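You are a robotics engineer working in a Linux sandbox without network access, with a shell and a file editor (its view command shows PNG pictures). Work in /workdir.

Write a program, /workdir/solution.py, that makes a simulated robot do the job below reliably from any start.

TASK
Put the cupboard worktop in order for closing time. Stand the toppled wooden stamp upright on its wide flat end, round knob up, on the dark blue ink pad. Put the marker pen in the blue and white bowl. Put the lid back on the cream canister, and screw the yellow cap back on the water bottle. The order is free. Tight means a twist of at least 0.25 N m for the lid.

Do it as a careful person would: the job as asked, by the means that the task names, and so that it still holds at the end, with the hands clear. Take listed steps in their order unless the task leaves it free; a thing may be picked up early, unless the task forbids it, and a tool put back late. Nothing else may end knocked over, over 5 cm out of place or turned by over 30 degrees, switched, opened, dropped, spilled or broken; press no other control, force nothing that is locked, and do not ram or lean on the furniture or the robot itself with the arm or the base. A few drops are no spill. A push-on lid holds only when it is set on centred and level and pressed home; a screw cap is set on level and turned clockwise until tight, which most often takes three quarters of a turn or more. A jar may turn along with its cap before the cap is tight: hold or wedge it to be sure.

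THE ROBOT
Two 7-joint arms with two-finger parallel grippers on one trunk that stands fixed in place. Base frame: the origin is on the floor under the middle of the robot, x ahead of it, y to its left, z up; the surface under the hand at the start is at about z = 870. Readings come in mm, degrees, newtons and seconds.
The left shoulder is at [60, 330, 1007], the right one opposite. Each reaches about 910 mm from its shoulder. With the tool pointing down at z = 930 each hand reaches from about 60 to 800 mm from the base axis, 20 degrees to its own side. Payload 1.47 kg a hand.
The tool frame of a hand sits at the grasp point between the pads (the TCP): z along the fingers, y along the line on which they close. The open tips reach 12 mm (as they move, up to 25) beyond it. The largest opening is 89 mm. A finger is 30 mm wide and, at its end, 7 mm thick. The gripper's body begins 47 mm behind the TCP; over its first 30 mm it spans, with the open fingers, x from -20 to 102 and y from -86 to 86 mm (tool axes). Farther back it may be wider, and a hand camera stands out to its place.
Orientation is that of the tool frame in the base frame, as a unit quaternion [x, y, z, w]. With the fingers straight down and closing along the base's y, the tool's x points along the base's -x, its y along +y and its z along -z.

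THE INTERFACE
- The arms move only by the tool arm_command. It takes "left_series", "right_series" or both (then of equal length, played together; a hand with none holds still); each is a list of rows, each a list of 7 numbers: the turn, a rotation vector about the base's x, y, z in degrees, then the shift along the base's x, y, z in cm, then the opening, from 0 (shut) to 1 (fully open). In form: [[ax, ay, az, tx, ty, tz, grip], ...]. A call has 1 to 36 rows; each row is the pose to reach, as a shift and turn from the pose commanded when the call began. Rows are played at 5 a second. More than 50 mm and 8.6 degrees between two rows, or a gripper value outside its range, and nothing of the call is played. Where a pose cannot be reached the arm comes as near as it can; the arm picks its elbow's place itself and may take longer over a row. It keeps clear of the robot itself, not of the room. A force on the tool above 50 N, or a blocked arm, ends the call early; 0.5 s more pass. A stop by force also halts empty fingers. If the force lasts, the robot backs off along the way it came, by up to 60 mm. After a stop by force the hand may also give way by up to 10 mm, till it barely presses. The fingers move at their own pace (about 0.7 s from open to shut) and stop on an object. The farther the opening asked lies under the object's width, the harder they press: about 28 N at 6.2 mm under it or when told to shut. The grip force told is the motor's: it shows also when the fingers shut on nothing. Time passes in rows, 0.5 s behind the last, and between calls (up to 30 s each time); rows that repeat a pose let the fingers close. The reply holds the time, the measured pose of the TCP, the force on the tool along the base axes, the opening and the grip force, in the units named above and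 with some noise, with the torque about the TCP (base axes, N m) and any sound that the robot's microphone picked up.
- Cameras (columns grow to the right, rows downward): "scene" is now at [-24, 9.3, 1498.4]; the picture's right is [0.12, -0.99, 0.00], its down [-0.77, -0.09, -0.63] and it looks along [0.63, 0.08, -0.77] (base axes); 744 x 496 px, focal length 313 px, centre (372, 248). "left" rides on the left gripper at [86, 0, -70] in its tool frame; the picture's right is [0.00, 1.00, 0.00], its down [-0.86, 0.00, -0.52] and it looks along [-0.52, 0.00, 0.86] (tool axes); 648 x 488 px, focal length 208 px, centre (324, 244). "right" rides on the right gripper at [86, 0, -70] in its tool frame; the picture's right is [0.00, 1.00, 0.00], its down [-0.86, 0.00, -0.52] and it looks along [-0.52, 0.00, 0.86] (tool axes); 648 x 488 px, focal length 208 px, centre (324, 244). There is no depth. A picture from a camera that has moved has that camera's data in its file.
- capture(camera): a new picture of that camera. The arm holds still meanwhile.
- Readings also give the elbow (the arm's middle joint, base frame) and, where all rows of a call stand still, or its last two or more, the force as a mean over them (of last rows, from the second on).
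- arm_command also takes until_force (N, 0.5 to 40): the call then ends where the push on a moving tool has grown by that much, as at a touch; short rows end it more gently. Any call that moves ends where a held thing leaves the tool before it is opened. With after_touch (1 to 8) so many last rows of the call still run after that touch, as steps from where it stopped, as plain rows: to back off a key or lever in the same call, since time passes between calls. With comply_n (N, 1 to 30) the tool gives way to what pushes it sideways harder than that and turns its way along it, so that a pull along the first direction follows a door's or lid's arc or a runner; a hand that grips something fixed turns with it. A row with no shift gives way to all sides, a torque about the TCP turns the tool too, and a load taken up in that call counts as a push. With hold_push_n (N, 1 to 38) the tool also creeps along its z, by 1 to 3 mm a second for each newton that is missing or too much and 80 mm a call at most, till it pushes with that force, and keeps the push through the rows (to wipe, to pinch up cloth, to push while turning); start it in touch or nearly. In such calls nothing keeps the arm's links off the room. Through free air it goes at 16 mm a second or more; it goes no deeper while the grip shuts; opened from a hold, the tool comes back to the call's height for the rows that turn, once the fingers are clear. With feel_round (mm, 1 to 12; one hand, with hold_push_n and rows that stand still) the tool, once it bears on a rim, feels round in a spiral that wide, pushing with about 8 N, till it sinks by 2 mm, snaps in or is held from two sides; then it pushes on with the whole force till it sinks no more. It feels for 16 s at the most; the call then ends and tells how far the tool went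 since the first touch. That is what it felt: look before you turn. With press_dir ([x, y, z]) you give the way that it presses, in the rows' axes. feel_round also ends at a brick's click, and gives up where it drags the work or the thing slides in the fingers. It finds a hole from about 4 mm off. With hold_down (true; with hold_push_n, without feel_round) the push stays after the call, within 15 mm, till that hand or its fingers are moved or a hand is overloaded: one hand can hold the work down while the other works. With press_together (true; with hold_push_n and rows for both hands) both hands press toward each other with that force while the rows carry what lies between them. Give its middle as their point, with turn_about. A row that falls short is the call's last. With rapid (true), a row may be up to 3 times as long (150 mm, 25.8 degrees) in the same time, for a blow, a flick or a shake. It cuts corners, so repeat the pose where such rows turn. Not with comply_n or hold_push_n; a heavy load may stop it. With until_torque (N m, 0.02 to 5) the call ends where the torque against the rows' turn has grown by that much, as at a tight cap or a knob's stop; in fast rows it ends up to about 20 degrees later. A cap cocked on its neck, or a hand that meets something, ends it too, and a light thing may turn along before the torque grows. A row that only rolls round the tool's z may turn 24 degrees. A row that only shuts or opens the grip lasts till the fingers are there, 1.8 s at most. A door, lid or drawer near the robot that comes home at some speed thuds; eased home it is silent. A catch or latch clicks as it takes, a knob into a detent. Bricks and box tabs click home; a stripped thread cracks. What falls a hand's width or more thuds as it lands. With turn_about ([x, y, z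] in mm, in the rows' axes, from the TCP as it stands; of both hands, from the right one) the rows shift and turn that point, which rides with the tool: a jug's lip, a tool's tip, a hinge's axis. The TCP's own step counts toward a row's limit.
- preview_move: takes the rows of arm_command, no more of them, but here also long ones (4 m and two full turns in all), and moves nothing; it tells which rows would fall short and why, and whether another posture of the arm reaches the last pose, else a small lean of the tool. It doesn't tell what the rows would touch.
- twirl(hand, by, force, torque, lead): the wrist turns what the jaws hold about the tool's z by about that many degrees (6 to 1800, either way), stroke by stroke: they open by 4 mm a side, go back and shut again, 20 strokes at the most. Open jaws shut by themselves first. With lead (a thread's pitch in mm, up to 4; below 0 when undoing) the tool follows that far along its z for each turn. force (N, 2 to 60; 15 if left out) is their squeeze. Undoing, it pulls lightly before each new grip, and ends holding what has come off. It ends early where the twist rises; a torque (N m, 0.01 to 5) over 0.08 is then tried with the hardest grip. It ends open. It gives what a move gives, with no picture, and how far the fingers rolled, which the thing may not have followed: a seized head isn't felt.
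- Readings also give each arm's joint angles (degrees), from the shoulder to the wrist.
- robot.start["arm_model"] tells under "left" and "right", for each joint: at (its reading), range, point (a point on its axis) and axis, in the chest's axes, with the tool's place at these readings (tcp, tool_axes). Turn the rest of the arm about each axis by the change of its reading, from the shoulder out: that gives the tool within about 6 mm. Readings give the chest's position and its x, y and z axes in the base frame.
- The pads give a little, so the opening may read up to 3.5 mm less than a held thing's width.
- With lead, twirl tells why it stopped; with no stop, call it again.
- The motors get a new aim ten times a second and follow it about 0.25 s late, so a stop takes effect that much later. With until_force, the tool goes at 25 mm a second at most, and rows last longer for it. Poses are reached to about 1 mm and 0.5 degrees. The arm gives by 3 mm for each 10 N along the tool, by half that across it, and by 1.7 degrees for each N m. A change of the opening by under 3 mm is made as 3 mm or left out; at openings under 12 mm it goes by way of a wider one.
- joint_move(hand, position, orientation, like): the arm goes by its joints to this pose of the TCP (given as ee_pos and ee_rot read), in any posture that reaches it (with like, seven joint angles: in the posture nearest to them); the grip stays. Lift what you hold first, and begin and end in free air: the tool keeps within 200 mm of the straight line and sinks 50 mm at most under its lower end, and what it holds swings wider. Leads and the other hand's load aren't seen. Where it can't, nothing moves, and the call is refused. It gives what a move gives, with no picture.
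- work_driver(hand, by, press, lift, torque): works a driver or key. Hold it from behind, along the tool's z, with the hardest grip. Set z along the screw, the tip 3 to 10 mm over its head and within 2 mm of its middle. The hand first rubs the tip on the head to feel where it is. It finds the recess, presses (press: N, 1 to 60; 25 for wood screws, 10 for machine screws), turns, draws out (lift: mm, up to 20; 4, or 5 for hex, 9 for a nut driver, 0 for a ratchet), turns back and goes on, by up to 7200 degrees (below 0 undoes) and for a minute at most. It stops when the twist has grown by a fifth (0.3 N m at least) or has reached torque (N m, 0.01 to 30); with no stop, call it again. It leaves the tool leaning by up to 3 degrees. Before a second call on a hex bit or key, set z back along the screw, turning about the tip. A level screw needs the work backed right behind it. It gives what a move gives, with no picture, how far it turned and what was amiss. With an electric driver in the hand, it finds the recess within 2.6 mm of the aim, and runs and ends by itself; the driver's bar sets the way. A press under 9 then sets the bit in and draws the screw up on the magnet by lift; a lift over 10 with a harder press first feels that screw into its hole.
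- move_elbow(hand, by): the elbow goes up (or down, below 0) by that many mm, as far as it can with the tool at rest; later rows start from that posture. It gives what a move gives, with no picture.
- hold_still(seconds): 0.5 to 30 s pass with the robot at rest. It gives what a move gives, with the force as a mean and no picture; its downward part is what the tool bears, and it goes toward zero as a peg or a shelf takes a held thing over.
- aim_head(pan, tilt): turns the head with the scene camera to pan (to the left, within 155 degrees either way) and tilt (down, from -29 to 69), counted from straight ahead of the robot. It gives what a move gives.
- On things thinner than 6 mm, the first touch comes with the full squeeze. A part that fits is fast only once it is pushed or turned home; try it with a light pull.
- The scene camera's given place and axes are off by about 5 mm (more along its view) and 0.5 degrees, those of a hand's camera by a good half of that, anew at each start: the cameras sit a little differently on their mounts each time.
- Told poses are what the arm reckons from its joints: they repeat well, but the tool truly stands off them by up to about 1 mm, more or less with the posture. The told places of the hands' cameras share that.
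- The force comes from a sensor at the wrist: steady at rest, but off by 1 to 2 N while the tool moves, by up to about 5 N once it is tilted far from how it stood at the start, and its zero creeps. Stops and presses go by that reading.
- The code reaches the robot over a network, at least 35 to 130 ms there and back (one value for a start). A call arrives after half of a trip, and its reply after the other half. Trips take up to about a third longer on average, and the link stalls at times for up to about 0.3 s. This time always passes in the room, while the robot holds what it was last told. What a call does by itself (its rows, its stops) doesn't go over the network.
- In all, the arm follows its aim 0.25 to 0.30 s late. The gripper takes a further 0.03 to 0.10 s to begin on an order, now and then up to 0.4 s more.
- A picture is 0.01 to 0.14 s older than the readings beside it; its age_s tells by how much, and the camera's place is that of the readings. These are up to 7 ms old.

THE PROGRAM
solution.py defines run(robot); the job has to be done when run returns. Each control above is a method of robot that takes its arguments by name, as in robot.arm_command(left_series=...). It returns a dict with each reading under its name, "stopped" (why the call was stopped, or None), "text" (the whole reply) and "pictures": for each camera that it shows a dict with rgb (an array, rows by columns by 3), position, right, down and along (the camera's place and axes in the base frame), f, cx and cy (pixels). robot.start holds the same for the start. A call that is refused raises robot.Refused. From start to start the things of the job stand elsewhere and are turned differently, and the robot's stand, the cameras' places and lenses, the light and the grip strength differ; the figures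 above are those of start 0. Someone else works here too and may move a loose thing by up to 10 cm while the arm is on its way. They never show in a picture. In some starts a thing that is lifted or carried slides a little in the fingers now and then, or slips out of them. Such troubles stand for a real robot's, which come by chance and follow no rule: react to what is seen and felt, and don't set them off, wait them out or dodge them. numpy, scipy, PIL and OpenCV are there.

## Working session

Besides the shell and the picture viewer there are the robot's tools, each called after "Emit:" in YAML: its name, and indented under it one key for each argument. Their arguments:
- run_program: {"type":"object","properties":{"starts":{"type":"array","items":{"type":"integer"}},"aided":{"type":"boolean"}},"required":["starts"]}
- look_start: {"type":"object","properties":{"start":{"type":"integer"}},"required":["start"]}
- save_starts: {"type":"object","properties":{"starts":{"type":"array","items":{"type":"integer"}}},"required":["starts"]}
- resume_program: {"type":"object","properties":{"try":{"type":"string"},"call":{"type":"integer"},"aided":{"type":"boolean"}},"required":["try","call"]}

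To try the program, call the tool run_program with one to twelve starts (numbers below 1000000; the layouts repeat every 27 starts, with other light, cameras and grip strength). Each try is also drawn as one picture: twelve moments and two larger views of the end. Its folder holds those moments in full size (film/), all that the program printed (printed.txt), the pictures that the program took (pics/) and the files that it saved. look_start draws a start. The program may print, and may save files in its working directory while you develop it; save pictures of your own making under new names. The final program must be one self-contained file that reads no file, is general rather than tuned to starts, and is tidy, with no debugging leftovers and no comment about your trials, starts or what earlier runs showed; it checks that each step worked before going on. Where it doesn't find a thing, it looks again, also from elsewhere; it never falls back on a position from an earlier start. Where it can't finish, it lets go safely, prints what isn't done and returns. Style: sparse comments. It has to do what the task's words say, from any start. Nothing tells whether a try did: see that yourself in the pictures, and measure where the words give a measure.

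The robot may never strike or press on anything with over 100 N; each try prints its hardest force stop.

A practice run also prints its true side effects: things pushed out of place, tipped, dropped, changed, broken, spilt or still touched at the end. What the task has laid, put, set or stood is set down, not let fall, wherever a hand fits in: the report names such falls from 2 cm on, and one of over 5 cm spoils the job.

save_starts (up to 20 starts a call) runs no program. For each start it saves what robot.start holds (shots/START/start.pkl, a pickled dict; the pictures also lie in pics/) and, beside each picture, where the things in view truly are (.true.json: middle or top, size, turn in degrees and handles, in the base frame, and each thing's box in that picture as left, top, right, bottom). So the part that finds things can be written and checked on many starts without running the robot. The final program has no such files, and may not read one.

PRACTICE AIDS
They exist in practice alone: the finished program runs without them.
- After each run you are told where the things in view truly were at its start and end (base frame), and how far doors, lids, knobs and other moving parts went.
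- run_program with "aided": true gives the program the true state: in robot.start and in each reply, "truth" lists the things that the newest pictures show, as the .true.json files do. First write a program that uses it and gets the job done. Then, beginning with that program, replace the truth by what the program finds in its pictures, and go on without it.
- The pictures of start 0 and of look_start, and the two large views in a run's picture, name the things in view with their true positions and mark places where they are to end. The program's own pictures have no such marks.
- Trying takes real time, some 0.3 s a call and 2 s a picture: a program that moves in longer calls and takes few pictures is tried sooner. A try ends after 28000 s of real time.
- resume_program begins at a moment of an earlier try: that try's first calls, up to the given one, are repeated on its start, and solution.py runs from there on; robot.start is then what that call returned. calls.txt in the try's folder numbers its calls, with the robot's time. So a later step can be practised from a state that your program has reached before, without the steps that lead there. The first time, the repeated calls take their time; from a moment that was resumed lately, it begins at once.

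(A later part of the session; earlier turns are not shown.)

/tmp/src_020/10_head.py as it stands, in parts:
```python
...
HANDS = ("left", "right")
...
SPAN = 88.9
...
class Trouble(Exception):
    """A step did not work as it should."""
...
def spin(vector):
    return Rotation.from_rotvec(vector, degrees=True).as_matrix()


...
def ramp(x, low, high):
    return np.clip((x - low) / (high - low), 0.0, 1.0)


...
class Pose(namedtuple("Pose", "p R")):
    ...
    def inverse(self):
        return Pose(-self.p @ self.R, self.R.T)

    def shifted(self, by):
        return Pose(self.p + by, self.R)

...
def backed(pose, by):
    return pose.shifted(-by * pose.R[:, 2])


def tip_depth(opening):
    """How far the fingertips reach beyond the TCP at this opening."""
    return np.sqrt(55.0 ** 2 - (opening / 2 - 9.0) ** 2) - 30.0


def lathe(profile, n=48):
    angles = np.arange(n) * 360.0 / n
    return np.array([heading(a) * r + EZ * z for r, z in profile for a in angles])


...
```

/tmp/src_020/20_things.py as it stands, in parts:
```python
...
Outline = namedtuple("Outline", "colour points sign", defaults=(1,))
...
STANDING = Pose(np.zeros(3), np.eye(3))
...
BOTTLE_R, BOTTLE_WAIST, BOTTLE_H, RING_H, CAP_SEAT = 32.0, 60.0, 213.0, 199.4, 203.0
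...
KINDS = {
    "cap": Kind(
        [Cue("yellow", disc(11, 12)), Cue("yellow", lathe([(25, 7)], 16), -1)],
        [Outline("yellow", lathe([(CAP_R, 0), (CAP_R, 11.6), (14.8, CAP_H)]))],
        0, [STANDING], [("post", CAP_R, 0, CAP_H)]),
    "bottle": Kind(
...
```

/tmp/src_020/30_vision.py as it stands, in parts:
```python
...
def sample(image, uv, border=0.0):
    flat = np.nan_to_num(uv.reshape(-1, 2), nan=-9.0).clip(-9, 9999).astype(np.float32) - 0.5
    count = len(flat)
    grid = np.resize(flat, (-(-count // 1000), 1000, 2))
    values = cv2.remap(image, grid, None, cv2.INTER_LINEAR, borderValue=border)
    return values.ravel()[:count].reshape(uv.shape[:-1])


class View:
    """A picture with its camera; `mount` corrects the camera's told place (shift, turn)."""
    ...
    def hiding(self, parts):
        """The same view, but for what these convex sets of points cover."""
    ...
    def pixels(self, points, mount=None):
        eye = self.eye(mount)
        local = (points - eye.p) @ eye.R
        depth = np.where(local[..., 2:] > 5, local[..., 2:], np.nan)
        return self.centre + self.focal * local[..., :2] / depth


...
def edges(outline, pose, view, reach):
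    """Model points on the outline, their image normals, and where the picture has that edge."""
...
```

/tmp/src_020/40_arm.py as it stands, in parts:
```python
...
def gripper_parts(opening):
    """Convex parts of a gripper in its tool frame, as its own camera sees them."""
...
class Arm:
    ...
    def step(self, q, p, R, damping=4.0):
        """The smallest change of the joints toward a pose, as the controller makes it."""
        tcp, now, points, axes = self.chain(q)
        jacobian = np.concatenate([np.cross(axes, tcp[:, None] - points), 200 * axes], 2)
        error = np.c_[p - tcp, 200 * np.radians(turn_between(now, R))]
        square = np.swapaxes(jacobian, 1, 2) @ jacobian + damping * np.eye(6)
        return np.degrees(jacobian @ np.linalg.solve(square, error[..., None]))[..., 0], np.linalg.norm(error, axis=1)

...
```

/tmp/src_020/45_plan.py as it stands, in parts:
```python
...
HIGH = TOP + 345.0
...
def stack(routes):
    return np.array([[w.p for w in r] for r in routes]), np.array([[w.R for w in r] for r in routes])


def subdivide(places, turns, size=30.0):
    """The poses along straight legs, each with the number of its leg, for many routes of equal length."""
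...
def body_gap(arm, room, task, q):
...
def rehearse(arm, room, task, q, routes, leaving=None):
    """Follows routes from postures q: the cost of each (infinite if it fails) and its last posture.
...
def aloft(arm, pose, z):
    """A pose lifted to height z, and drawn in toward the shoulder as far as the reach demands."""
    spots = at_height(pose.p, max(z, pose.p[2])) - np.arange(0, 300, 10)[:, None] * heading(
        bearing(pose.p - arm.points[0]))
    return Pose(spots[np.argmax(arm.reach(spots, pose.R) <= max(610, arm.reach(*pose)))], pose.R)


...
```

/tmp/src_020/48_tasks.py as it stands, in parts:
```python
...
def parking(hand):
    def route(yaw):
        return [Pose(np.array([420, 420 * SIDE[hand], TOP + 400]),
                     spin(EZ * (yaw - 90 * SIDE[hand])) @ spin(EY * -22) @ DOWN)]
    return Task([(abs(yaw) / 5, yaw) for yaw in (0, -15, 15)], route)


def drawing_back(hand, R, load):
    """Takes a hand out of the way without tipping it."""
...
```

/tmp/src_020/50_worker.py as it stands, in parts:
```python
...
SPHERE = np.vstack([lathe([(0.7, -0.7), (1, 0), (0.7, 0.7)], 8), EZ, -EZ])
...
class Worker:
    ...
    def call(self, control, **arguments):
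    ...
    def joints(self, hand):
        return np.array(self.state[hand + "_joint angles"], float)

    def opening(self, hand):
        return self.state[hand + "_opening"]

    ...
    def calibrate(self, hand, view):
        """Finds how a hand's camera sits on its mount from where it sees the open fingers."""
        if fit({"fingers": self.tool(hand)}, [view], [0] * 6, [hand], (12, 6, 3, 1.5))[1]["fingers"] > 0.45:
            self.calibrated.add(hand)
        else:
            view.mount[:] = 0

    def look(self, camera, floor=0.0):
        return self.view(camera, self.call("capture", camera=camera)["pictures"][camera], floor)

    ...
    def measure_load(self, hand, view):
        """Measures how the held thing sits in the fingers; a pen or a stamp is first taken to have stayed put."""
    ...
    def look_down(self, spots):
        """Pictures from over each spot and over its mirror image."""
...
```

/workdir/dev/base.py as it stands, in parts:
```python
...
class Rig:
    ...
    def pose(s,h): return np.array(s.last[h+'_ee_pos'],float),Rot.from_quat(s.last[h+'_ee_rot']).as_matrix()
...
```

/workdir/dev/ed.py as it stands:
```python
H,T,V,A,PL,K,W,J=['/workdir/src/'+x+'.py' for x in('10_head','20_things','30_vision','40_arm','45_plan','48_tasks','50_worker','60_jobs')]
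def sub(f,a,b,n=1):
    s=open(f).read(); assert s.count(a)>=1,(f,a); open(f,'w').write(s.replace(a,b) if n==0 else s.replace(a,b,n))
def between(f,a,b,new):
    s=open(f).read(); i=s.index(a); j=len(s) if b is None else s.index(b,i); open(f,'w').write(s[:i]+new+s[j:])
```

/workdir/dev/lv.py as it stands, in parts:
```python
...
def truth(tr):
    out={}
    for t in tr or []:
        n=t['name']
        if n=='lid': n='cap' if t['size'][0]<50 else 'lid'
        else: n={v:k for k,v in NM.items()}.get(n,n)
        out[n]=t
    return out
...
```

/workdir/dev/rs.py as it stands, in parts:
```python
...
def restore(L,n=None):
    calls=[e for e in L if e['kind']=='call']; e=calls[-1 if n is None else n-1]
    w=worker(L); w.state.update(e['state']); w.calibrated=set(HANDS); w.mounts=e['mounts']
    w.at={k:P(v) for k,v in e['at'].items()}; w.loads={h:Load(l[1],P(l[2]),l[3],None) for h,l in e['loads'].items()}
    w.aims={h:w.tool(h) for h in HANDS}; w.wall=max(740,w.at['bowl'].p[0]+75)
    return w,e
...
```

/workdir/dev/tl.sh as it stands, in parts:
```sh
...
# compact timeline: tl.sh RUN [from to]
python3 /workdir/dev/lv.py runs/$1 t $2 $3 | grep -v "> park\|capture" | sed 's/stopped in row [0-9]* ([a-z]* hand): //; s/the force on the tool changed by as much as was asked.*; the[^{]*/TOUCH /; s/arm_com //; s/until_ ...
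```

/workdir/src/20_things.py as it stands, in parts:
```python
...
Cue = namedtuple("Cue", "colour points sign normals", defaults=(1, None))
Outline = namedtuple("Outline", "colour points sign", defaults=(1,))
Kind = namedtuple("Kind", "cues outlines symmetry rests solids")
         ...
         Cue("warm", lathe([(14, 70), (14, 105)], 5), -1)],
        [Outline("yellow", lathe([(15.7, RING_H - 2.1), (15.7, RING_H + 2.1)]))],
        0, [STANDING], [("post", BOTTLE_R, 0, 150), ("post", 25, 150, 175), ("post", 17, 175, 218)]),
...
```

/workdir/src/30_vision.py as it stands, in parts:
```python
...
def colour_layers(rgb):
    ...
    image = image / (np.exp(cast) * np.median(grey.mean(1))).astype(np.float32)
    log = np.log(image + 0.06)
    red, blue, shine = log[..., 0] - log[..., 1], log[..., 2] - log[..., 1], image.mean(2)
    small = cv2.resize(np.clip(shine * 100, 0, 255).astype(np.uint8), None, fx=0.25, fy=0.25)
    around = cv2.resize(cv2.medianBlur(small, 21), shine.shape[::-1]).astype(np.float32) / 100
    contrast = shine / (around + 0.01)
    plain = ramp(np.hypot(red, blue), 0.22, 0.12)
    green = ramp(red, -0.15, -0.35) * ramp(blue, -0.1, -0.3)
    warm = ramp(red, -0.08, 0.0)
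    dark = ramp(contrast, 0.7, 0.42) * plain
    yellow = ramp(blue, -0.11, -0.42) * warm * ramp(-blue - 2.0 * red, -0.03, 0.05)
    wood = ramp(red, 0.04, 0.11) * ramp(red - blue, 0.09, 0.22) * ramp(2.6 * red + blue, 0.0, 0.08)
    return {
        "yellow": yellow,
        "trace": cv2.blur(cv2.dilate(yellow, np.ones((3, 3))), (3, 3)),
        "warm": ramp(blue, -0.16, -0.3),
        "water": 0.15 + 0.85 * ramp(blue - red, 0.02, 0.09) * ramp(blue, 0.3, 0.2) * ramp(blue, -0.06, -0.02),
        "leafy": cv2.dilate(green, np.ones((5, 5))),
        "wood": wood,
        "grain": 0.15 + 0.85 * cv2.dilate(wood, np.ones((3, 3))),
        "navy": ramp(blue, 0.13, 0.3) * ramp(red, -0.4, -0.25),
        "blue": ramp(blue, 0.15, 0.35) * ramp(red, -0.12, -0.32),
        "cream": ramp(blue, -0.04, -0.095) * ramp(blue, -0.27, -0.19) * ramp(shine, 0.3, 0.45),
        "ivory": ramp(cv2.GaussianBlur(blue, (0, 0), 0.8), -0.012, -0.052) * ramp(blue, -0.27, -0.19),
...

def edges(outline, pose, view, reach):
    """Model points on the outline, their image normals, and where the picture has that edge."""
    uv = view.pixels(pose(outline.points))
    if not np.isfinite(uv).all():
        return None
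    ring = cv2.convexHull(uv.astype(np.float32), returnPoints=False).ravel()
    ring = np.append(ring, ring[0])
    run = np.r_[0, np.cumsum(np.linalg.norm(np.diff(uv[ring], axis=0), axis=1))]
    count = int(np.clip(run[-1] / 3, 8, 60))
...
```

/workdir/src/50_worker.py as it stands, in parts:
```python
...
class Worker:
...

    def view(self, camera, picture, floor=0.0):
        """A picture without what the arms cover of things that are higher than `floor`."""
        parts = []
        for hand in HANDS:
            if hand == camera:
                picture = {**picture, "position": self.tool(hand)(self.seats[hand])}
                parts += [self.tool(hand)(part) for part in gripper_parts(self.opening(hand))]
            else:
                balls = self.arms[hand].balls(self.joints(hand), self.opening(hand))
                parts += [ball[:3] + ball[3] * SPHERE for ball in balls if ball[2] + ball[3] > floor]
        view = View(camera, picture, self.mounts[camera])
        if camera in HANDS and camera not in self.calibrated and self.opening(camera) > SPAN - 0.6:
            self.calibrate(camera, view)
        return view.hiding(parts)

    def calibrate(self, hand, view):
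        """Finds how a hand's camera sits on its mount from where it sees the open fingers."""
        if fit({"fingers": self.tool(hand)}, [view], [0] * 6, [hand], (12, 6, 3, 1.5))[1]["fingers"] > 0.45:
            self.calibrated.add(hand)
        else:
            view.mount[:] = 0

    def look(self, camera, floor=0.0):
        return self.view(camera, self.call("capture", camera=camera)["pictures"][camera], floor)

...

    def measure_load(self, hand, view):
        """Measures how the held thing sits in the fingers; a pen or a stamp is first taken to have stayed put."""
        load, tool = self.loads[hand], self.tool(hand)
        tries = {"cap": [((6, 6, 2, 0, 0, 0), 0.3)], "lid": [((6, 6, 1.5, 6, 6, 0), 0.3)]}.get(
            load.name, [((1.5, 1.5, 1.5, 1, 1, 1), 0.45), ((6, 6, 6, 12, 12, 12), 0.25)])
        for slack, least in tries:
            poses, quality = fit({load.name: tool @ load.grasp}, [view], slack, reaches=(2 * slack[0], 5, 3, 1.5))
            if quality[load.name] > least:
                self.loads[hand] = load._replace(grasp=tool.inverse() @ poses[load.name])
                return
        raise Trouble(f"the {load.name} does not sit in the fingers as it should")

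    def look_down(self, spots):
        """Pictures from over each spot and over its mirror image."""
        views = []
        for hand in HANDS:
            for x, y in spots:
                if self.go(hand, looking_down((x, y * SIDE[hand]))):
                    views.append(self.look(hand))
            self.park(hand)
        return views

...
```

```bash
cd /workdir; cat > /tmp/e.py <<'E'
import sys; sys.path.insert(0,'/workdir/dev')
from ed import *
between(V,'def edges(',None,'''def edges(name, outline, pose, view, reach):
    """Model points on the outline, their image normals, where the picture has that edge, and how many were sought."""
    uv = view.pixels(pose(outline.points))
    if not np.isfinite(uv).all():
        return None
    ring = cv2.convexHull(uv.astype(np.float32), returnPoints=False).ravel()
    ring = np.append(ring, ring[0])
    run = np.r_[0, np.cumsum(np.linalg.norm(np.diff(uv[ring], axis=0), axis=1))]
    count = int(np.clip(run[-1] / 3, 8, 60))
    marks = (np.arange(count) + 0.5) * run[-1] / count
    side = np.searchsorted(run, marks) - 1
    part = ((marks - run[side]) / np.diff(run)[side])[:, None]
    points = outline.points[ring[side]] * (1 - part) + outline.points[ring[side + 1]] * part
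    tangent = uv[ring[side + 1]] - uv[ring[side]]
    normal = tangent[:, ::-1] * [1, -1] / np.linalg.norm(tangent, axis=1, keepdims=True)
    spot = view.pixels(pose(points))
    normal *= np.sign(np.sum(normal * (spot - uv.mean(0)), 1, keepdims=True))
    sought = sample(view.free, spot) > 0.99
    for other in KINDS[name].outlines:
        if other is not outline and other.colour == outline.colour:
            hull = cv2.convexHull(np.nan_to_num(view.pixels(pose(other.points))).astype(np.float32))
            sought &= [cv2.pointPolygonTest(hull, tuple(p), True) < -2 for p in spot]
    reach = np.clip(reach * view.focal / np.linalg.norm(pose.p - view.told.p), 2.0, 25.0)
    offsets = np.arange(-reach - 1.5, reach + 1.6, 0.25)
    line = spot[:, None] + offsets[:, None] * normal[:, None]
    profile, clear = sample(view.layers[outline.colour], line), sample(view.free, line)
    drop = (profile[:, :-12] - profile[:, 12:]) * (np.minimum(clear[:, :-12], clear[:, 12:]) > 0.99)
    middle = offsets[6:-6]
    best = np.argmax(drop * (1 - 0.4 * (middle / reach) ** 2), 1)
    rows = np.arange(count)
    slope = np.maximum(-np.diff(profile, axis=1), 0)[rows[:, None], best[:, None] + np.arange(12)]
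    offset = offsets[best] + 0.25 * (slope @ (np.arange(12) + 0.5)) / (slope.sum(1) + 1e-9)
    good = sought & (drop[rows, best] > 0.4)
    level = np.sum(normal * spot, 1) + offset
    return points[good], normal[good], level[good], sought.sum()


def fit(poses, views, slack=(50, 50, 0, 0, 0, 30), frame=None, cameras=(), reaches=(8, 4, 2)):
    """Fits the things' outlines to the edges seen, and with them the mounts of the named cameras.

    slack says how far each part of a pose (shift, turn) may be off, about the thing's origin or in `frame`.
    Returns the poses and, for each, the share of its outline that was found in place.
    """
    names = list(poses)
    # The last unknown of each thing is by how many pixels blur makes it look fatter.
    slack = np.r_[slack, BIAS]
    free = [np.flatnonzero(slack * [1, 1, 1, 1, 1, bool(KINDS[n].symmetry), 1]) for n in names]
    cuts = np.cumsum([len(f) for f in free] + [6] * len(cameras))
    mounts = [next(v.mount for v in views if v.camera == c) for c in cameras]
    spread = np.concatenate([slack[f] for f in free] + [[3, 3, 3, 0.4, 0.4, 0.4]] * len(cameras))
    x = np.concatenate([np.zeros(len(f)) for f in free] + mounts)

    def unpack(x):
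        pieces, moved, fat = np.split(x, cuts[:-1]), {}, {}
        for name, index, piece in zip(names, free, pieces):
            change = np.zeros(7)
            change[index] = piece
            pivot = frame or STANDING.shifted(poses[name].p)
            moved[name] = pivot @ Pose(change[:3], spin(change[3:6])) @ pivot.inverse() @ poses[name]
            fat[name] = change[6]
        return moved, fat, dict(zip(cameras, pieces[len(names):]))

    def misses(x):
        moved, fat, mount = unpack(x)
        return [np.sum(normal * view.pixels(moved[name](points), mount.get(view.camera)), 1) + fat[name] - level
                for name, view, (points, normal, level, _) in seen]

    def cost(x):
        miss = np.nan_to_num(np.concatenate(misses(x)))
        return np.r_[WEIGHT * miss / np.sqrt(1 + np.abs(miss) / soft), x / spread]

    for reach in reaches:
        moved, soft = unpack(x)[0], reach / 8
        seen = [(n, v, edges(n, o, moved[n], v, reach)) for n in names for v in views for o in KINDS[n].outlines]
        seen = [item for item in seen if item[2] is not None]
        if not seen:
            return poses, dict.fromkeys(names, 0.0)
        x = least_squares(cost, x, x_scale=np.minimum(spread, 3), max_nfev=12).x
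        for mount, new in zip(mounts, unpack(x)[2].values()):
            mount[:] = new
    hits, total = dict.fromkeys(names, 0), dict.fromkeys(names, 1)
    for (name, _, found), miss in zip(seen, misses(x)):
        hits[name] += np.sum(np.abs(miss) < 1.2)
        total[name] += found[3]
    return unpack(x)[0], {n: hits[n] / total[n] for n in names}


import os
BIAS, WEIGHT = float(os.environ.get('B', 0.5)), float(os.environ.get('WT', 0.6))


''')
sub(T,'Outline = namedtuple("Outline", "colour points sign", defaults=(1,))','Outline = namedtuple("Outline", "colour points")')
sub(T,'[Outline("yellow", lathe([(15.7, RING_H','[Outline("gold", lathe([(15.7, RING_H')
sub(V,'''    yellow = ramp(blue, -0.11, -0.42) * warm * ramp(-blue - 2.0 * red, -0.03, 0.05)
''','''    hue = ramp(red, -0.08, 0.0) * ramp(-blue - 2.0 * red, -0.03, 0.05)
    yellow = ramp(blue, -0.11, -0.42) * hue
''')
sub(V,'''    warm = ramp(red, -0.08, 0.0)
''','')
sub(V,'''        "yellow": yellow,
''','''        "yellow": yellow,
        "gold": ramp(blue, -0.02, -0.24) * hue,
''')
sub(W,'[0] * 6, [hand], (12, 6, 3, 1.5))','[0] * 6, None, [hand], (12, 6, 3, 1.5))')
between(W,'    def view(self, camera','    def calibrate(','''    def view(self, camera, picture, target=None):
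        """A picture without what the arms cover; given a target, without what they cover of that thing."""
        if camera in HANDS:
            picture = {**picture, "position": self.tool(camera)(self.seats[camera])}
        view, parts, depth = View(camera, picture, self.mounts[camera]), [], np.inf
        if target:
            depth = np.linalg.norm(self.at[target](KINDS[target].outlines[0].points.mean(0)) - view.told.p)
        for hand in HANDS:
            if hand == camera:
                parts += [self.tool(hand)(part) for part in gripper_parts(self.opening(hand))]
            else:
                balls = self.arms[hand].balls(self.joints(hand), self.opening(hand))
                parts += [b[:3] + b[3] * SPHERE for b in balls if np.linalg.norm(b[:3] - view.told.p) < depth]
        if camera in HANDS and camera not in self.calibrated and self.opening(camera) > SPAN - 0.6:
            self.calibrate(camera, view)
        return view.hiding(parts)

''')
sub(W,'''    def look(self, camera, floor=0.0):
        return self.view(camera, self.call("capture", camera=camera)["pictures"][camera], floor)''','''    def look(self, camera, target=None):
        return self.view(camera, self.call("capture", camera=camera)["pictures"][camera], target)''')
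between(W,'    def measure_load(','    def look_down(','''    def measure_load(self, hand, view):
        """Measures how the held thing sits between the pads: as it was taken, or else after sliding there."""
        load, tool = self.loads[hand], self.tool(hand)
        pads = backed(tool, 10 - tip_depth(load.width))
        turn = {"cap": 0.0, "lid": 1.0}.get(load.name, 0.5)
        for give, least in ((1, 0.4), (4, 0.25)):
            slack = (give, 1, 0.7 * give, 2 * turn, 3 * turn * give, 2 * turn)
            poses, quality = fit({load.name: tool @ load.grasp}, [view], slack, pads, reaches=(3 * give, 4, 3, 1.5))
            if quality[load.name] > least:
                self.loads[hand] = load._replace(grasp=tool.inverse() @ poses[load.name])
                return
        raise Trouble(f"the {load.name} does not sit in the fingers as it should")

''')
E
python3 /tmp/e.py; for c in "0.5 0.6" "0.8 0.4" "1.0 0.6"; do set -- $c; echo "== $c"; B=$1 WT=$2 python3 dev/rc.py all; done
```

```text
== 0.5 0.6
019_3 190 pad loca loaded FAIL [ 1.1 -1.1  0.5] was [ 1.1 -1.1  0.5] tilt 0 q 0.38
019_8 182 pad loca loaded FAIL [ 0.1 -0.   0.5] was [ 0.1 -0.   0.5] tilt 0 q 0.33
020_1 51 cap meas1 FAIL [-0.4  1.3  0.2] was [-0.4  1.3  0.2] tilt 0 q 0.00
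020_1 130 cap meas1 FAIL [0.2 1.1 0.3] was [0.2 1.1 0.3] tilt 0 q 0.00
020_1 512 pad loca loaded FAIL [-0.2  1.5  0.5] was [-0.2  1.5  0.5] tilt 0 q 0.25
020_11 313 bottle loca loaded FAIL [-0.6  1.3  0.5] was [-0.6  1.3  0.5] tilt 0 q 0.33
020_13 580 bottle loca side FAIL [-0.8  0.6  0.5] was [-0.8  0.6  0.5] tilt 0 q 0.05
bottle   loca loaded        n 20 ok  95 xy 1.0/1.6/2.3 (was 2.8/15.2) z 0.5/0.5 tilt 0/0 q 61/33
bottle   loca side          n 40 ok  98 xy 11.4/20.6/35.3 (was 1.3/19.3) z 0.5/0.5 tilt 0/0 q 76/5
bowl     loca loaded        n 29 ok 100 xy 1.3/2.3/8.4 (was 1.7/7.0) z 0.0/0.0 tilt 0/0 q 89/57
canister loca loaded        n 15 ok 100 xy 0.6/0.9/1.1 (was 1.1/1.6) z 0.5/0.5 tilt 0/0 q 98/95
cap      loca               n 20 ok 100 xy 0.7/1.0/1.1 (was 1.0/2.3) z 0.6/0.6 tilt 0/0 q 98/93
cap      meas0              n 19 ok 100 xy 0.5/1.0/1.6 (was 0.7/1.5) z 0.3/0.7 tilt 0/0 q 77/45
cap      meas1              n 20 ok  90 xy 0.7/1.4/1.7 (was 0.7/2.1) z 0.3/2.6 tilt 0/0 q 78/0
lid      loca               n 15 ok 100 xy 0.7/1.6/2.2 (was 1.2/4.5) z 0.0/3.1 tilt 0/5 q 86/53
lid      loca high          n 14 ok 100 xy 0.9/1.6/1.8 (was 0.7/2.6) z 0.3/4.0 tilt 0/1 q 70/62
lid      meas0              n 15 ok 100 xy 0.8/1.4/3.0 (was 0.9/3.0) z 0.1/3.1 tilt 0/6 q 71/51
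lid      meas1              n 15 ok 100 xy 0.6/1.4/2.1 (was 0.7/2.4) z 0.5/3.0 tilt 1/3 q 78/53
pad      loca loaded        n 28 ok  89 xy 0.7/1.9/5.8 (was 1.0/7.0) z 0.5/0.5 tilt 0/0 q 89/25
pad      loca loaded side   n  1 ok 100 xy 1.9/1.9/1.9 (was 0.3/0.3) z 0.5/0.5 tilt 0/0 q 88/88
pen      loca               n 17 ok 100 xy 1.2/1.6/1.8 (was 0.9/2.8) z 0.0/1.0 tilt 0/0 q 70/55
pen      meas0              n 14 ok 100 xy 1.4/2.1/2.3 (was 1.4/2.8) z 0.3/1.0 tilt 0/0 q 71/48
pen      meas1              n 15 ok 100 xy 1.5/2.2/2.3 (was 1.6/3.2) z 0.3/2.5 tilt 0/0 q 54/47
stamp    loca               n 27 ok 100 xy 1.5/2.9/5.8 (was 1.4/11.5) z 0.0/13.0 tilt 1/11 q 56/29
stamp    loca high          n  8 ok 100 xy 1.3/1.8/1.9 (was 1.4/4.6) z 0.0/0.0 tilt 0/0 q 72/64
stamp    loca side high     n  1 ok 100 xy 1.7/1.7/1.7 (was 6.3/6.3) z 0.0/0.0 tilt 0/0 q 84/84
stamp    meas0              n 13 ok 100 xy 1.6/6.9/28.8 (was 1.6/31.7) z 1.1/8.9 tilt 1/12 q 60/35
stamp    meas0 foot         n  6 ok 100 xy 1.5/2.0/2.2 (was 1.4/2.5) z 0.3/5.3 tilt 1/10 q 55/42
stamp    meas1              n  9 ok 100 xy 1.4/3.8/7.1 (was 1.2/7.6) z 0.9/8.4 tilt 1/9 q 67/39
stamp    meas1 foot         n  6 ok 100 xy 0.7/2.9/4.9 (was 0.9/5.2) z 1.2/3.8 tilt 0/10 q 78/43
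== 0.8 0.4
019_3 190 pad loca loaded FAIL [ 1.1 -1.1  0.5] was [ 1.1 -1.1  0.5] tilt 0 q 0.38
019_8 133 stamp meas0 FAIL [-29.5 -11.5   1.2] was [-29.5 -11.5   1.2] tilt 1 q 0.00
019_8 182 pad loca loaded FAIL [ 0.1 -0.   0.5] was [ 0.1 -0.   0.5] tilt 0 q 0.33
020_1 51 cap meas1 FAIL [-0.3  1.2  0.3] was [-0.3  1.2  0.3] tilt 0 q 0.00
020_1 130 cap meas1 FAIL [0.4 1.1 0.3] was [0.4 1.1 0.3] tilt 0 q 0.00
020_1 512 pad loca loaded FAIL [-0.2  1.5  0.5] was [-0.2  1.5  0.5] tilt 0 q 0.25
020_11 313 bottle loca loaded FAIL [-0.6  1.3  0.5] was [-0.6  1.3  0.5] tilt 0 q 0.33
020_13 580 bottle loca side FAIL [-0.8  0.6  0.5] was [-0.8  0.6  0.5] tilt 0 q 0.05
bottle   loca loaded        n 20 ok  95 xy 1.0/1.6/2.2 (was 2.8/15.2) z 0.5/0.5 tilt 0/0 q 61/33
bottle   loca side          n 40 ok  98 xy 9.3/16.3/31.0 (was 1.3/19.3) z 0.5/0.5 tilt 0/0 q 76/5
bowl     loca loaded        n 29 ok 100 xy 1.3/2.3/8.4 (was 1.7/7.0) z 0.0/0.0 tilt 0/0 q 91/56
canister loca loaded        n 15 ok 100 xy 0.6/0.9/1.1 (was 1.1/1.6) z 0.5/0.5 tilt 0/0 q 98/95
cap      loca               n 20 ok 100 xy 0.7/1.0/1.1 (was 1.0/2.3) z 0.6/0.6 tilt 0/0 q 98/93
cap      meas0              n 19 ok 100 xy 0.5/1.1/1.6 (was 0.7/1.5) z 0.3/0.6 tilt 0/0 q 77/45
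cap      meas1              n 20 ok  90 xy 0.7/1.3/1.9 (was 0.7/2.1) z 0.3/2.4 tilt 0/0 q 71/0
lid      loca               n 15 ok 100 xy 0.7/1.6/2.2 (was 1.2/4.5) z 0.0/3.1 tilt 0/5 q 86/53
lid      loca high          n 14 ok 100 xy 0.9/1.5/1.8 (was 0.7/2.6) z 0.3/4.0 tilt 0/1 q 71/62
lid      meas0              n 15 ok 100 xy 0.7/1.4/3.0 (was 0.9/3.0) z 0.1/3.2 tilt 0/6 q 70/39
lid      meas1              n 15 ok 100 xy 0.7/1.3/2.0 (was 0.7/2.5) z 0.3/3.2 tilt 1/3 q 78/36
pad      loca loaded        n 28 ok  89 xy 0.7/1.9/5.8 (was 1.0/7.0) z 0.5/0.5 tilt 0/0 q 90/25
pad      loca loaded side   n  1 ok 100 xy 1.9/1.9/1.9 (was 0.3/0.3) z 0.5/0.5 tilt 0/0 q 88/88
pen      loca               n 17 ok 100 xy 1.2/1.6/1.8 (was 0.9/2.8) z 0.0/1.0 tilt 0/0 q 71/55
pen      meas0              n 14 ok 100 xy 1.3/2.1/2.3 (was 1.4/2.8) z 0.3/1.0 tilt 0/0 q 69/48
pen      meas1              n 15 ok 100 xy 1.5/2.2/2.3 (was 1.7/3.2) z 0.4/2.7 tilt 0/0 q 58/42
stamp    loca               n 27 ok 100 xy 1.4/2.9/5.8 (was 1.4/11.5) z 0.0/13.0 tilt 1/11 q 55/30
stamp    loca high          n  8 ok 100 xy 1.3/1.8/1.9 (was 1.4/4.6) z 0.0/0.0 tilt 0/0 q 72/64
stamp    loca side high     n  1 ok 100 xy 1.7/1.7/1.7 (was 6.3/6.3) z 0.0/0.0 tilt 0/0 q 84/84
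stamp    meas0              n 13 ok  92 xy 1.6/7.2/31.7 (was 1.6/31.7) z 1.1/9.8 tilt 1/11 q 59/0
stamp    meas0 foot         n  6 ok 100 xy 1.5/2.1/2.4 (was 1.4/2.5) z 0.3/4.1 tilt 1/7 q 52/42
stamp    meas1              n  9 ok 100 xy 1.2/4.0/7.9 (was 1.1/8.0) z 0.9/9.1 tilt 1/9 q 67/30
stamp    meas1 foot         n  6 ok 100 xy 0.7/2.4/3.9 (was 0.9/4.1) z 1.4/4.5 tilt 1/8 q 67/47
== 1.0 0.6
020_1 51 cap meas1 FAIL [-0.4  1.3  0.2] was [-0.4  1.3  0.2] tilt 0 q 0.00
020_1 130 cap meas1 FAIL [0.2 1.1 0.3] was [0.2 1.1 0.3] tilt 0 q 0.00
020_1 512 pad loca loaded FAIL [-0.2  1.5  0.5] was [-0.2  1.5  0.5] tilt 0 q 0.28
020_11 313 bottle loca loaded FAIL [-0.6  1.3  0.5] was [-0.6  1.3  0.5] tilt 0 q 0.33
020_13 580 bottle loca side FAIL [-0.8  0.6  0.5] was [-0.8  0.6  0.5] tilt 0 q 0.05
bottle   loca loaded        n 20 ok  95 xy 1.0/1.6/2.2 (was 2.8/15.2) z 0.5/0.5 tilt 0/0 q 60/33
bottle   loca side          n 40 ok  98 xy 11.1/20.4/37.9 (was 1.3/19.3) z 0.5/0.5 tilt 0/0 q 79/5
bowl     loca loaded        n 29 ok 100 xy 1.3/2.4/8.7 (was 1.7/7.0) z 0.0/0.0 tilt 0/0 q 95/61
canister loca loaded        n 15 ok 100 xy 0.5/1.0/1.2 (was 1.1/1.6) z 0.5/0.5 tilt 0/0 q 98/91
cap      loca               n 20 ok 100 xy 0.7/1.0/1.1 (was 1.0/2.3) z 0.6/0.6 tilt 0/0 q 98/95
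cap      meas0              n 19 ok 100 xy 0.5/1.0/1.7 (was 0.7/1.5) z 0.3/0.8 tilt 0/0 q 88/48
cap      meas1              n 20 ok  90 xy 0.7/1.4/1.8 (was 0.7/2.1) z 0.3/2.6 tilt 0/0 q 89/0
lid      loca               n 15 ok 100 xy 0.7/1.8/2.2 (was 1.2/4.5) z 0.0/3.1 tilt 0/5 q 87/64
lid      loca high          n 14 ok 100 xy 0.9/1.5/1.7 (was 0.7/2.6) z 0.3/4.0 tilt 0/1 q 71/62
lid      meas0              n 15 ok 100 xy 0.7/1.4/3.1 (was 0.9/3.0) z 0.1/3.1 tilt 0/5 q 70/52
lid      meas1              n 15 ok 100 xy 0.6/1.4/2.1 (was 0.7/2.4) z 0.5/3.0 tilt 1/2 q 79/55
pad      loca loaded        n 28 ok  96 xy 0.8/2.5/5.7 (was 1.0/7.0) z 0.5/0.5 tilt 0/0 q 90/28
pad      loca loaded side   n  1 ok 100 xy 1.9/1.9/1.9 (was 0.3/0.3) z 0.5/0.5 tilt 0/0 q 88/88
pen      loca               n 17 ok 100 xy 1.1/1.7/1.8 (was 0.9/2.8) z 0.0/1.0 tilt 0/0 q 72/54
pen      meas0              n 14 ok 100 xy 1.3/2.1/2.3 (was 1.4/2.8) z 0.3/1.0 tilt 0/0 q 70/59
pen      meas1              n 15 ok 100 xy 1.5/2.2/2.3 (was 1.6/3.2) z 0.3/2.6 tilt 0/0 q 70/47
stamp    loca               n 27 ok 100 xy 1.4/2.9/7.2 (was 1.4/11.5) z 0.0/13.0 tilt 1/11 q 57/37
stamp    loca high          n  8 ok 100 xy 1.2/1.7/1.8 (was 1.4/4.6) z 0.0/0.0 tilt 0/0 q 75/64
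stamp    loca side high     n  1 ok 100 xy 1.8/1.8/1.8 (was 6.3/6.3) z 0.0/0.0 tilt 0/0 q 81/81
stamp    meas0              n 13 ok 100 xy 1.5/7.2/28.8 (was 1.6/31.7) z 1.0/9.2 tilt 1/12 q 59/35
stamp    meas0 foot         n  6 ok 100 xy 1.6/2.7/3.3 (was 1.4/2.5) z 0.4/5.4 tilt 1/10 q 61/41
stamp    meas1              n  9 ok 100 xy 1.3/3.9/7.4 (was 1.2/7.9) z 0.9/8.8 tilt 1/9 q 67/41
stamp    meas1 foot         n  6 ok 100 xy 0.7/3.0/4.9 (was 0.9/5.3) z 1.9/4.0 tilt 1/10 q 80/44
```

```bash
cd /workdir; B=0.9 WT=0.5 python3 dev/rc.py stamp,cap,bowl,pad,lid 4 | grep -v "^[a-z]"
```

```text
015_3 131 lid meas0 ok [ 2.8 -1.3  3.2] was [ 2.8 -1.   3.3] tilt 6 q 0.52
015_3 143 lid loca high ok [ 0.2  0.8 -4. ] was [ 0.5 -2.6 -4. ] tilt 0 q 0.82
015_3 270 stamp meas0 ok [1.3 3.9 2.5] was [0.6 1.6 3.2] tilt 1 q 0.72
015_3 275 stamp meas1 ok [-0.7  3.1  2.6] was [-0.7  3.2  2.4] tilt 2 q 0.66
015_3 314 stamp loca ok [-2.3  0.3 -6.8] was [-6.2 -3.9 -6.8] tilt 5 q 0.60
015_3 341 stamp loca ok [-3.9  0.5 -8.8] was [-6.3 -4.8 -8.8] tilt 5 q 0.71
015_3 347 stamp meas0 ok [-7.6  0.2 -9.2] was [ -9.   -0.3 -11.2] tilt 12 q 0.50
015_3 352 stamp meas1 ok [-6.4 -4.  -8.9] was [ -6.5  -4.5 -10.1] tilt 9 q 0.39
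019_2 186 pad loca loaded ok [3.2 4.8 0.5] was [1.2 0.9 0.5] tilt 0 q 0.68
019_3 190 pad loca loaded FAIL [ 1.1 -1.1  0.5] was [ 1.1 -1.1  0.5] tilt 0 q 0.36
019_8 133 stamp meas0 ok [-27.1 -10.    5.5] was [-29.5 -11.5   1.2] tilt 7 q 0.35
019_8 344 stamp loca ok [-1.  -3.2 13. ] was [-1.3 -7.8 13. ] tilt 1 q 0.39
020_1 51 cap meas1 FAIL [-0.4  1.3  0.2] was [-0.4  1.3  0.2] tilt 0 q 0.00
020_1 130 cap meas1 FAIL [0.3 1.1 0.3] was [0.3 1.1 0.3] tilt 0 q 0.00
020_1 501 stamp loca ok [ 1.3 -0.1 -6. ] was [ 2.8  0.8 -6. ] tilt 11 q 0.45
020_1 507 stamp meas0 foot ok [ 2.3 -0.1 -5.5] was [ 2.5 -0.  -5.8] tilt 10 q 0.43
020_1 512 stamp meas1 foot ok [ 5.1 -0.5 -3. ] was [ 5.4 -0.6 -2.8] tilt -10 q 0.45
020_1 512 pad loca loaded FAIL [-0.2  1.5  0.5] was [-0.2  1.5  0.5] tilt 0 q 0.26
020_12 123 bowl loca loaded ok [5.9 6.3 0. ] was [0.2 1.2 0. ] tilt 0 q 0.78
020_13 245 stamp meas1 foot ok [-0.1 -0.3  4.1] was [ 0.2 -3.8  4.2] tilt -1 q 0.84
020_26 152 stamp loca ok [-6.5 -1.   2. ] was [-0.1 -1.2  2. ] tilt 5 q 0.45
020_26 158 stamp meas0 ok [-5.2 -0.1  1.9] was [-5.3 -0.3  1.8] tilt 4 q 0.59
020_26 165 stamp meas1 ok [-2.9 -0.6  3.9] was [-3.  -0.6  3.8] tilt 4 q 0.58
```

View /tmp/m.png

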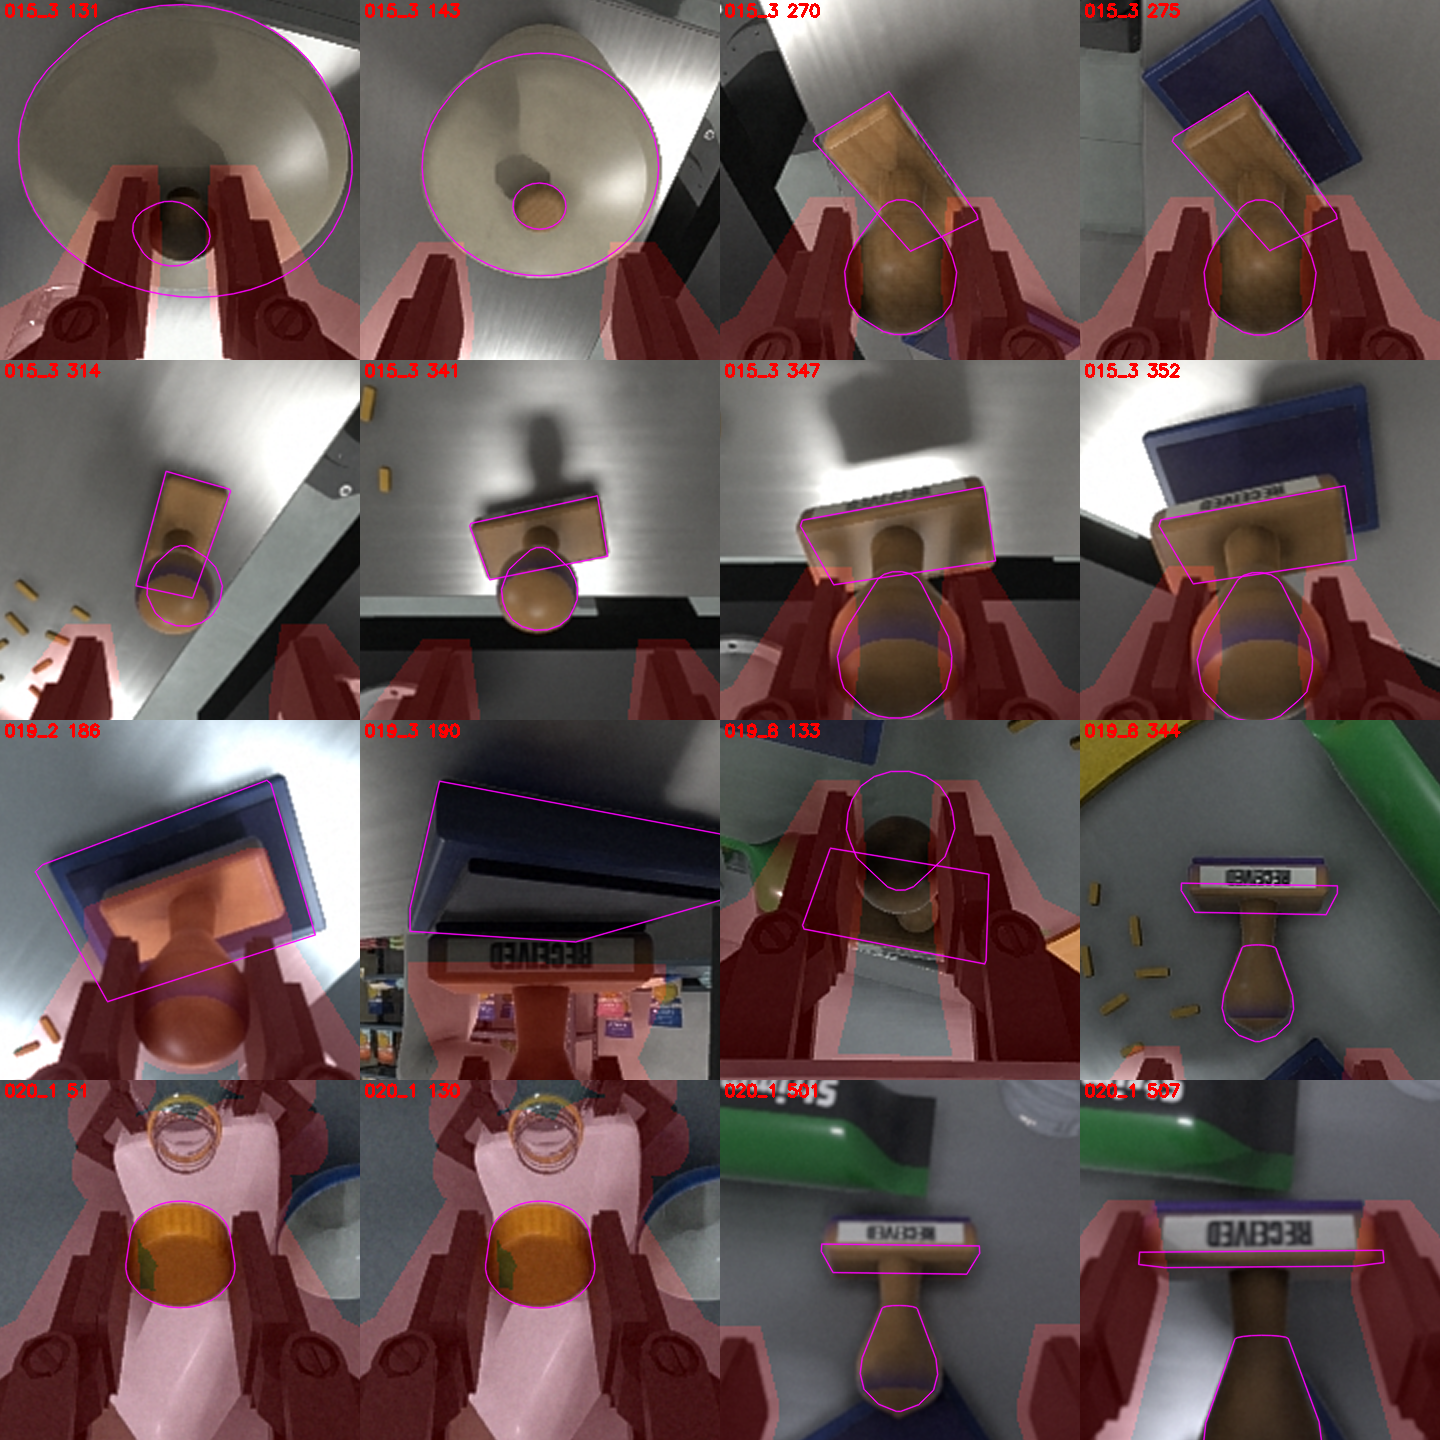

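```bash
cd /workdir; sed -i 's/^import os$//; /^BIAS, WEIGHT/d; s/np.r_\[slack, BIAS\]/np.r_[slack, 0.9]/; s/WEIGHT \* miss/0.5 * miss/' src/30_vision.py; tail -8 src/30_vision.py | cat -A | tail -5; cat > /tmp/d.py <<'E'
import sys; sys.path.insert(0,'/workdir/dev')
from rs import *
L=load('runs/020_start1')
for n in (325,327,257):
    w,e=restore(L,n); h='right'; print(n,{k:v.p for k,v in w.at.items()},w.loads.keys())
    T={}
    for x in [x for x in L if x['kind']=='call'][:n]: T.update(truth(x['reply'].get('truth')))
    print({k:T[k]['centre'] for k in('canister','lid')})
    arm,room,q=w.arms[h],w.room(h),w.joints(h); task=drawing_back(h,w.tool(h).R,w.loads.get(h)) if w.loads else parking(h)
    here=w.tool(h); exits=[here, aloft(arm, here, here.p[2] + 70), backed(here, 60), backed(here, 130)]
    ways=[[here,out,aloft(arm,out,HIGH)] for out in exits]
    print(q,rehearse(arm,room,task,np.tile(q,(4,1)),ways,w.opening(h))[0])
    for way in ways:
        qq=q[None].copy(); o=[]
        for leg,p,R in subdivide(*stack([way])):
            for _ in range(3): qq+=arm.step(qq,p,R)[0]
            o.append((int(body_gap(arm,room,task,qq)[0]),int(np.minimum(qq-arm.limits[:,0],arm.limits[:,1]-qq).min())))
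        print(o)
E
python3 /tmp/d.py
```

```text
$
$
$
$
$
325 {'canister': array([ 496.8, -314.6,  870. ]), 'bowl': array([764., -55., 870.]), 'pad': array([395.5, 192.3, 870. ]), 'roll': array([535.5, 275.5, 870. ]), 'spray': array([776.5, 118.5, 870. ]), 'bottle': array([598.7, 123.4, 870. ]), 'cap': array([463.3, -47.6, 870. ]), 'lid': array([ 496.5, -314.2,  992. ]), 'pen': array([776.2, -34.5, 923.4]), 'stamp': array([505.5, 197.3, 886. ])} dict_keys([])
{'canister': [498.0, -316.0, 937.0], 'lid': [498.0, -316.0, 1013.0]}
[  18.9   43.    -9.5   86.5   96.1   92.6 -128.9] [8.2 7.2 inf inf]
[(17, 46), (19, 48), (28, 51), (42, 54), (60, 57), (62, 60), (63, 64), (73, 67), (91, 71)]
[(17, 46), (19, 48), (24, 50), (33, 52), (48, 55), (62, 58), (62, 61), (64, 64), (74, 67), (91, 71)]
[(17, 46), (2, 45), (-7, 45), (-5, 48), (6, 51), (25, 54), (46, 57), (68, 60), (91, 64), (102, 67), (115, 71)]
[(17, 46), (4, 45), (-5, 45), (-9, 46), (-7, 46), (0, 46), (2, 49), (13, 51), (30, 54), (50, 58), (71, 61), (93, 64), (102, 68), (102, 72)]
327 {'canister': array([ 496.8, -314.6,  870. ]), 'bowl': array([764., -55., 870.]), 'pad': array([395.5, 192.3, 870. ]), 'roll': array([535.5, 275.5, 870. ]), 'spray': array([776.5, 118.5, 870. ]), 'bottle': array([595.8, 138.4, 870. ]), 'cap': array([463.3, -47.6, 870. ]), 'lid': array([ 496.5, -314.2,  992. ]), 'pen': array([776.2, -34.5, 923.4]), 'stamp': array([505.5, 197.3, 886. ])} dict_keys([])
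{'canister': [485.0, -372.0, 937.0], 'lid': [485.0, -372.0, 1013.0]}
[  12.7   44.1  -13.4   85.3   92.7  101.2 -128.9] [ inf  inf  inf 41.6]
[(-10, 45), (-8, 48), (4, 51), (23, 54), (44, 57), (67, 60), (90, 64), (110, 67), (110, 71)]
[(-10, 45), (-9, 48), (-1, 50), (11, 52), (30, 55), (50, 58), (72, 61), (93, 64), (110, 68), (110, 71)]
[(-10, 45), (-7, 46), (-1, 46), (0, 46), (9, 49), (18, 52), (34, 55), (53, 58), (74, 61), (95, 65), (100, 68), (100, 70)]
[(-10, 45), (-5, 46), (0, 46), (3, 46), (11, 47), (23, 48), (38, 50), (45, 53), (61, 56), (83, 59), (87, 63), (87, 63), (87, 63), (87, 63)]
257 {'canister': array([ 496.7, -315.1,  870. ]), 'bowl': array([760.4, -56.6, 870. ]), 'pad': array([397.8, 192.8, 870. ]), 'roll': array([534.5, 276.5, 870. ]), 'spray': array([785.5, 112.5, 870. ]), 'bottle': array([598.1, 124. , 870. ]), 'cap': array([463.5, -46.7, 870. ]), 'lid': array([ 496.4, -314.6,  992. ]), 'pen': array([772.6, -36.2, 923.4])} dict_keys(['right'])
{'canister': [498.0, -316.0, 937.0], 'lid': [498.0, -316.0, 1013.0]}
[ 85.3  10.2 -25.  132.9  13.6 -10.4   1.6] [inf inf inf inf]
[(51, 47), (79, 49), (104, 49), (116, 22), (116, 0), (106, -4), (101, -6), (98, -6), (98, -6), (99, -6)]
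[(51, 47), (74, 49), (97, 50), (110, 38), (118, 11), (107, 1), (100, -1), (96, -3), (93, -3), (93, -3), (94, -2)]
[(51, 47), (64, 45), (77, 35), (91, 0), (82, -6), (75, -8), (70, -9), (67, -9), (65, -8), (64, -7), (64, -6), (65, -5)]
[(51, 47), (68, 44), (86, 13), (82, -12), (72, -21), (67, -24), (64, -22), (63, -20), (62, -19), (62, -18), (63, -17), (64, -15)]
```

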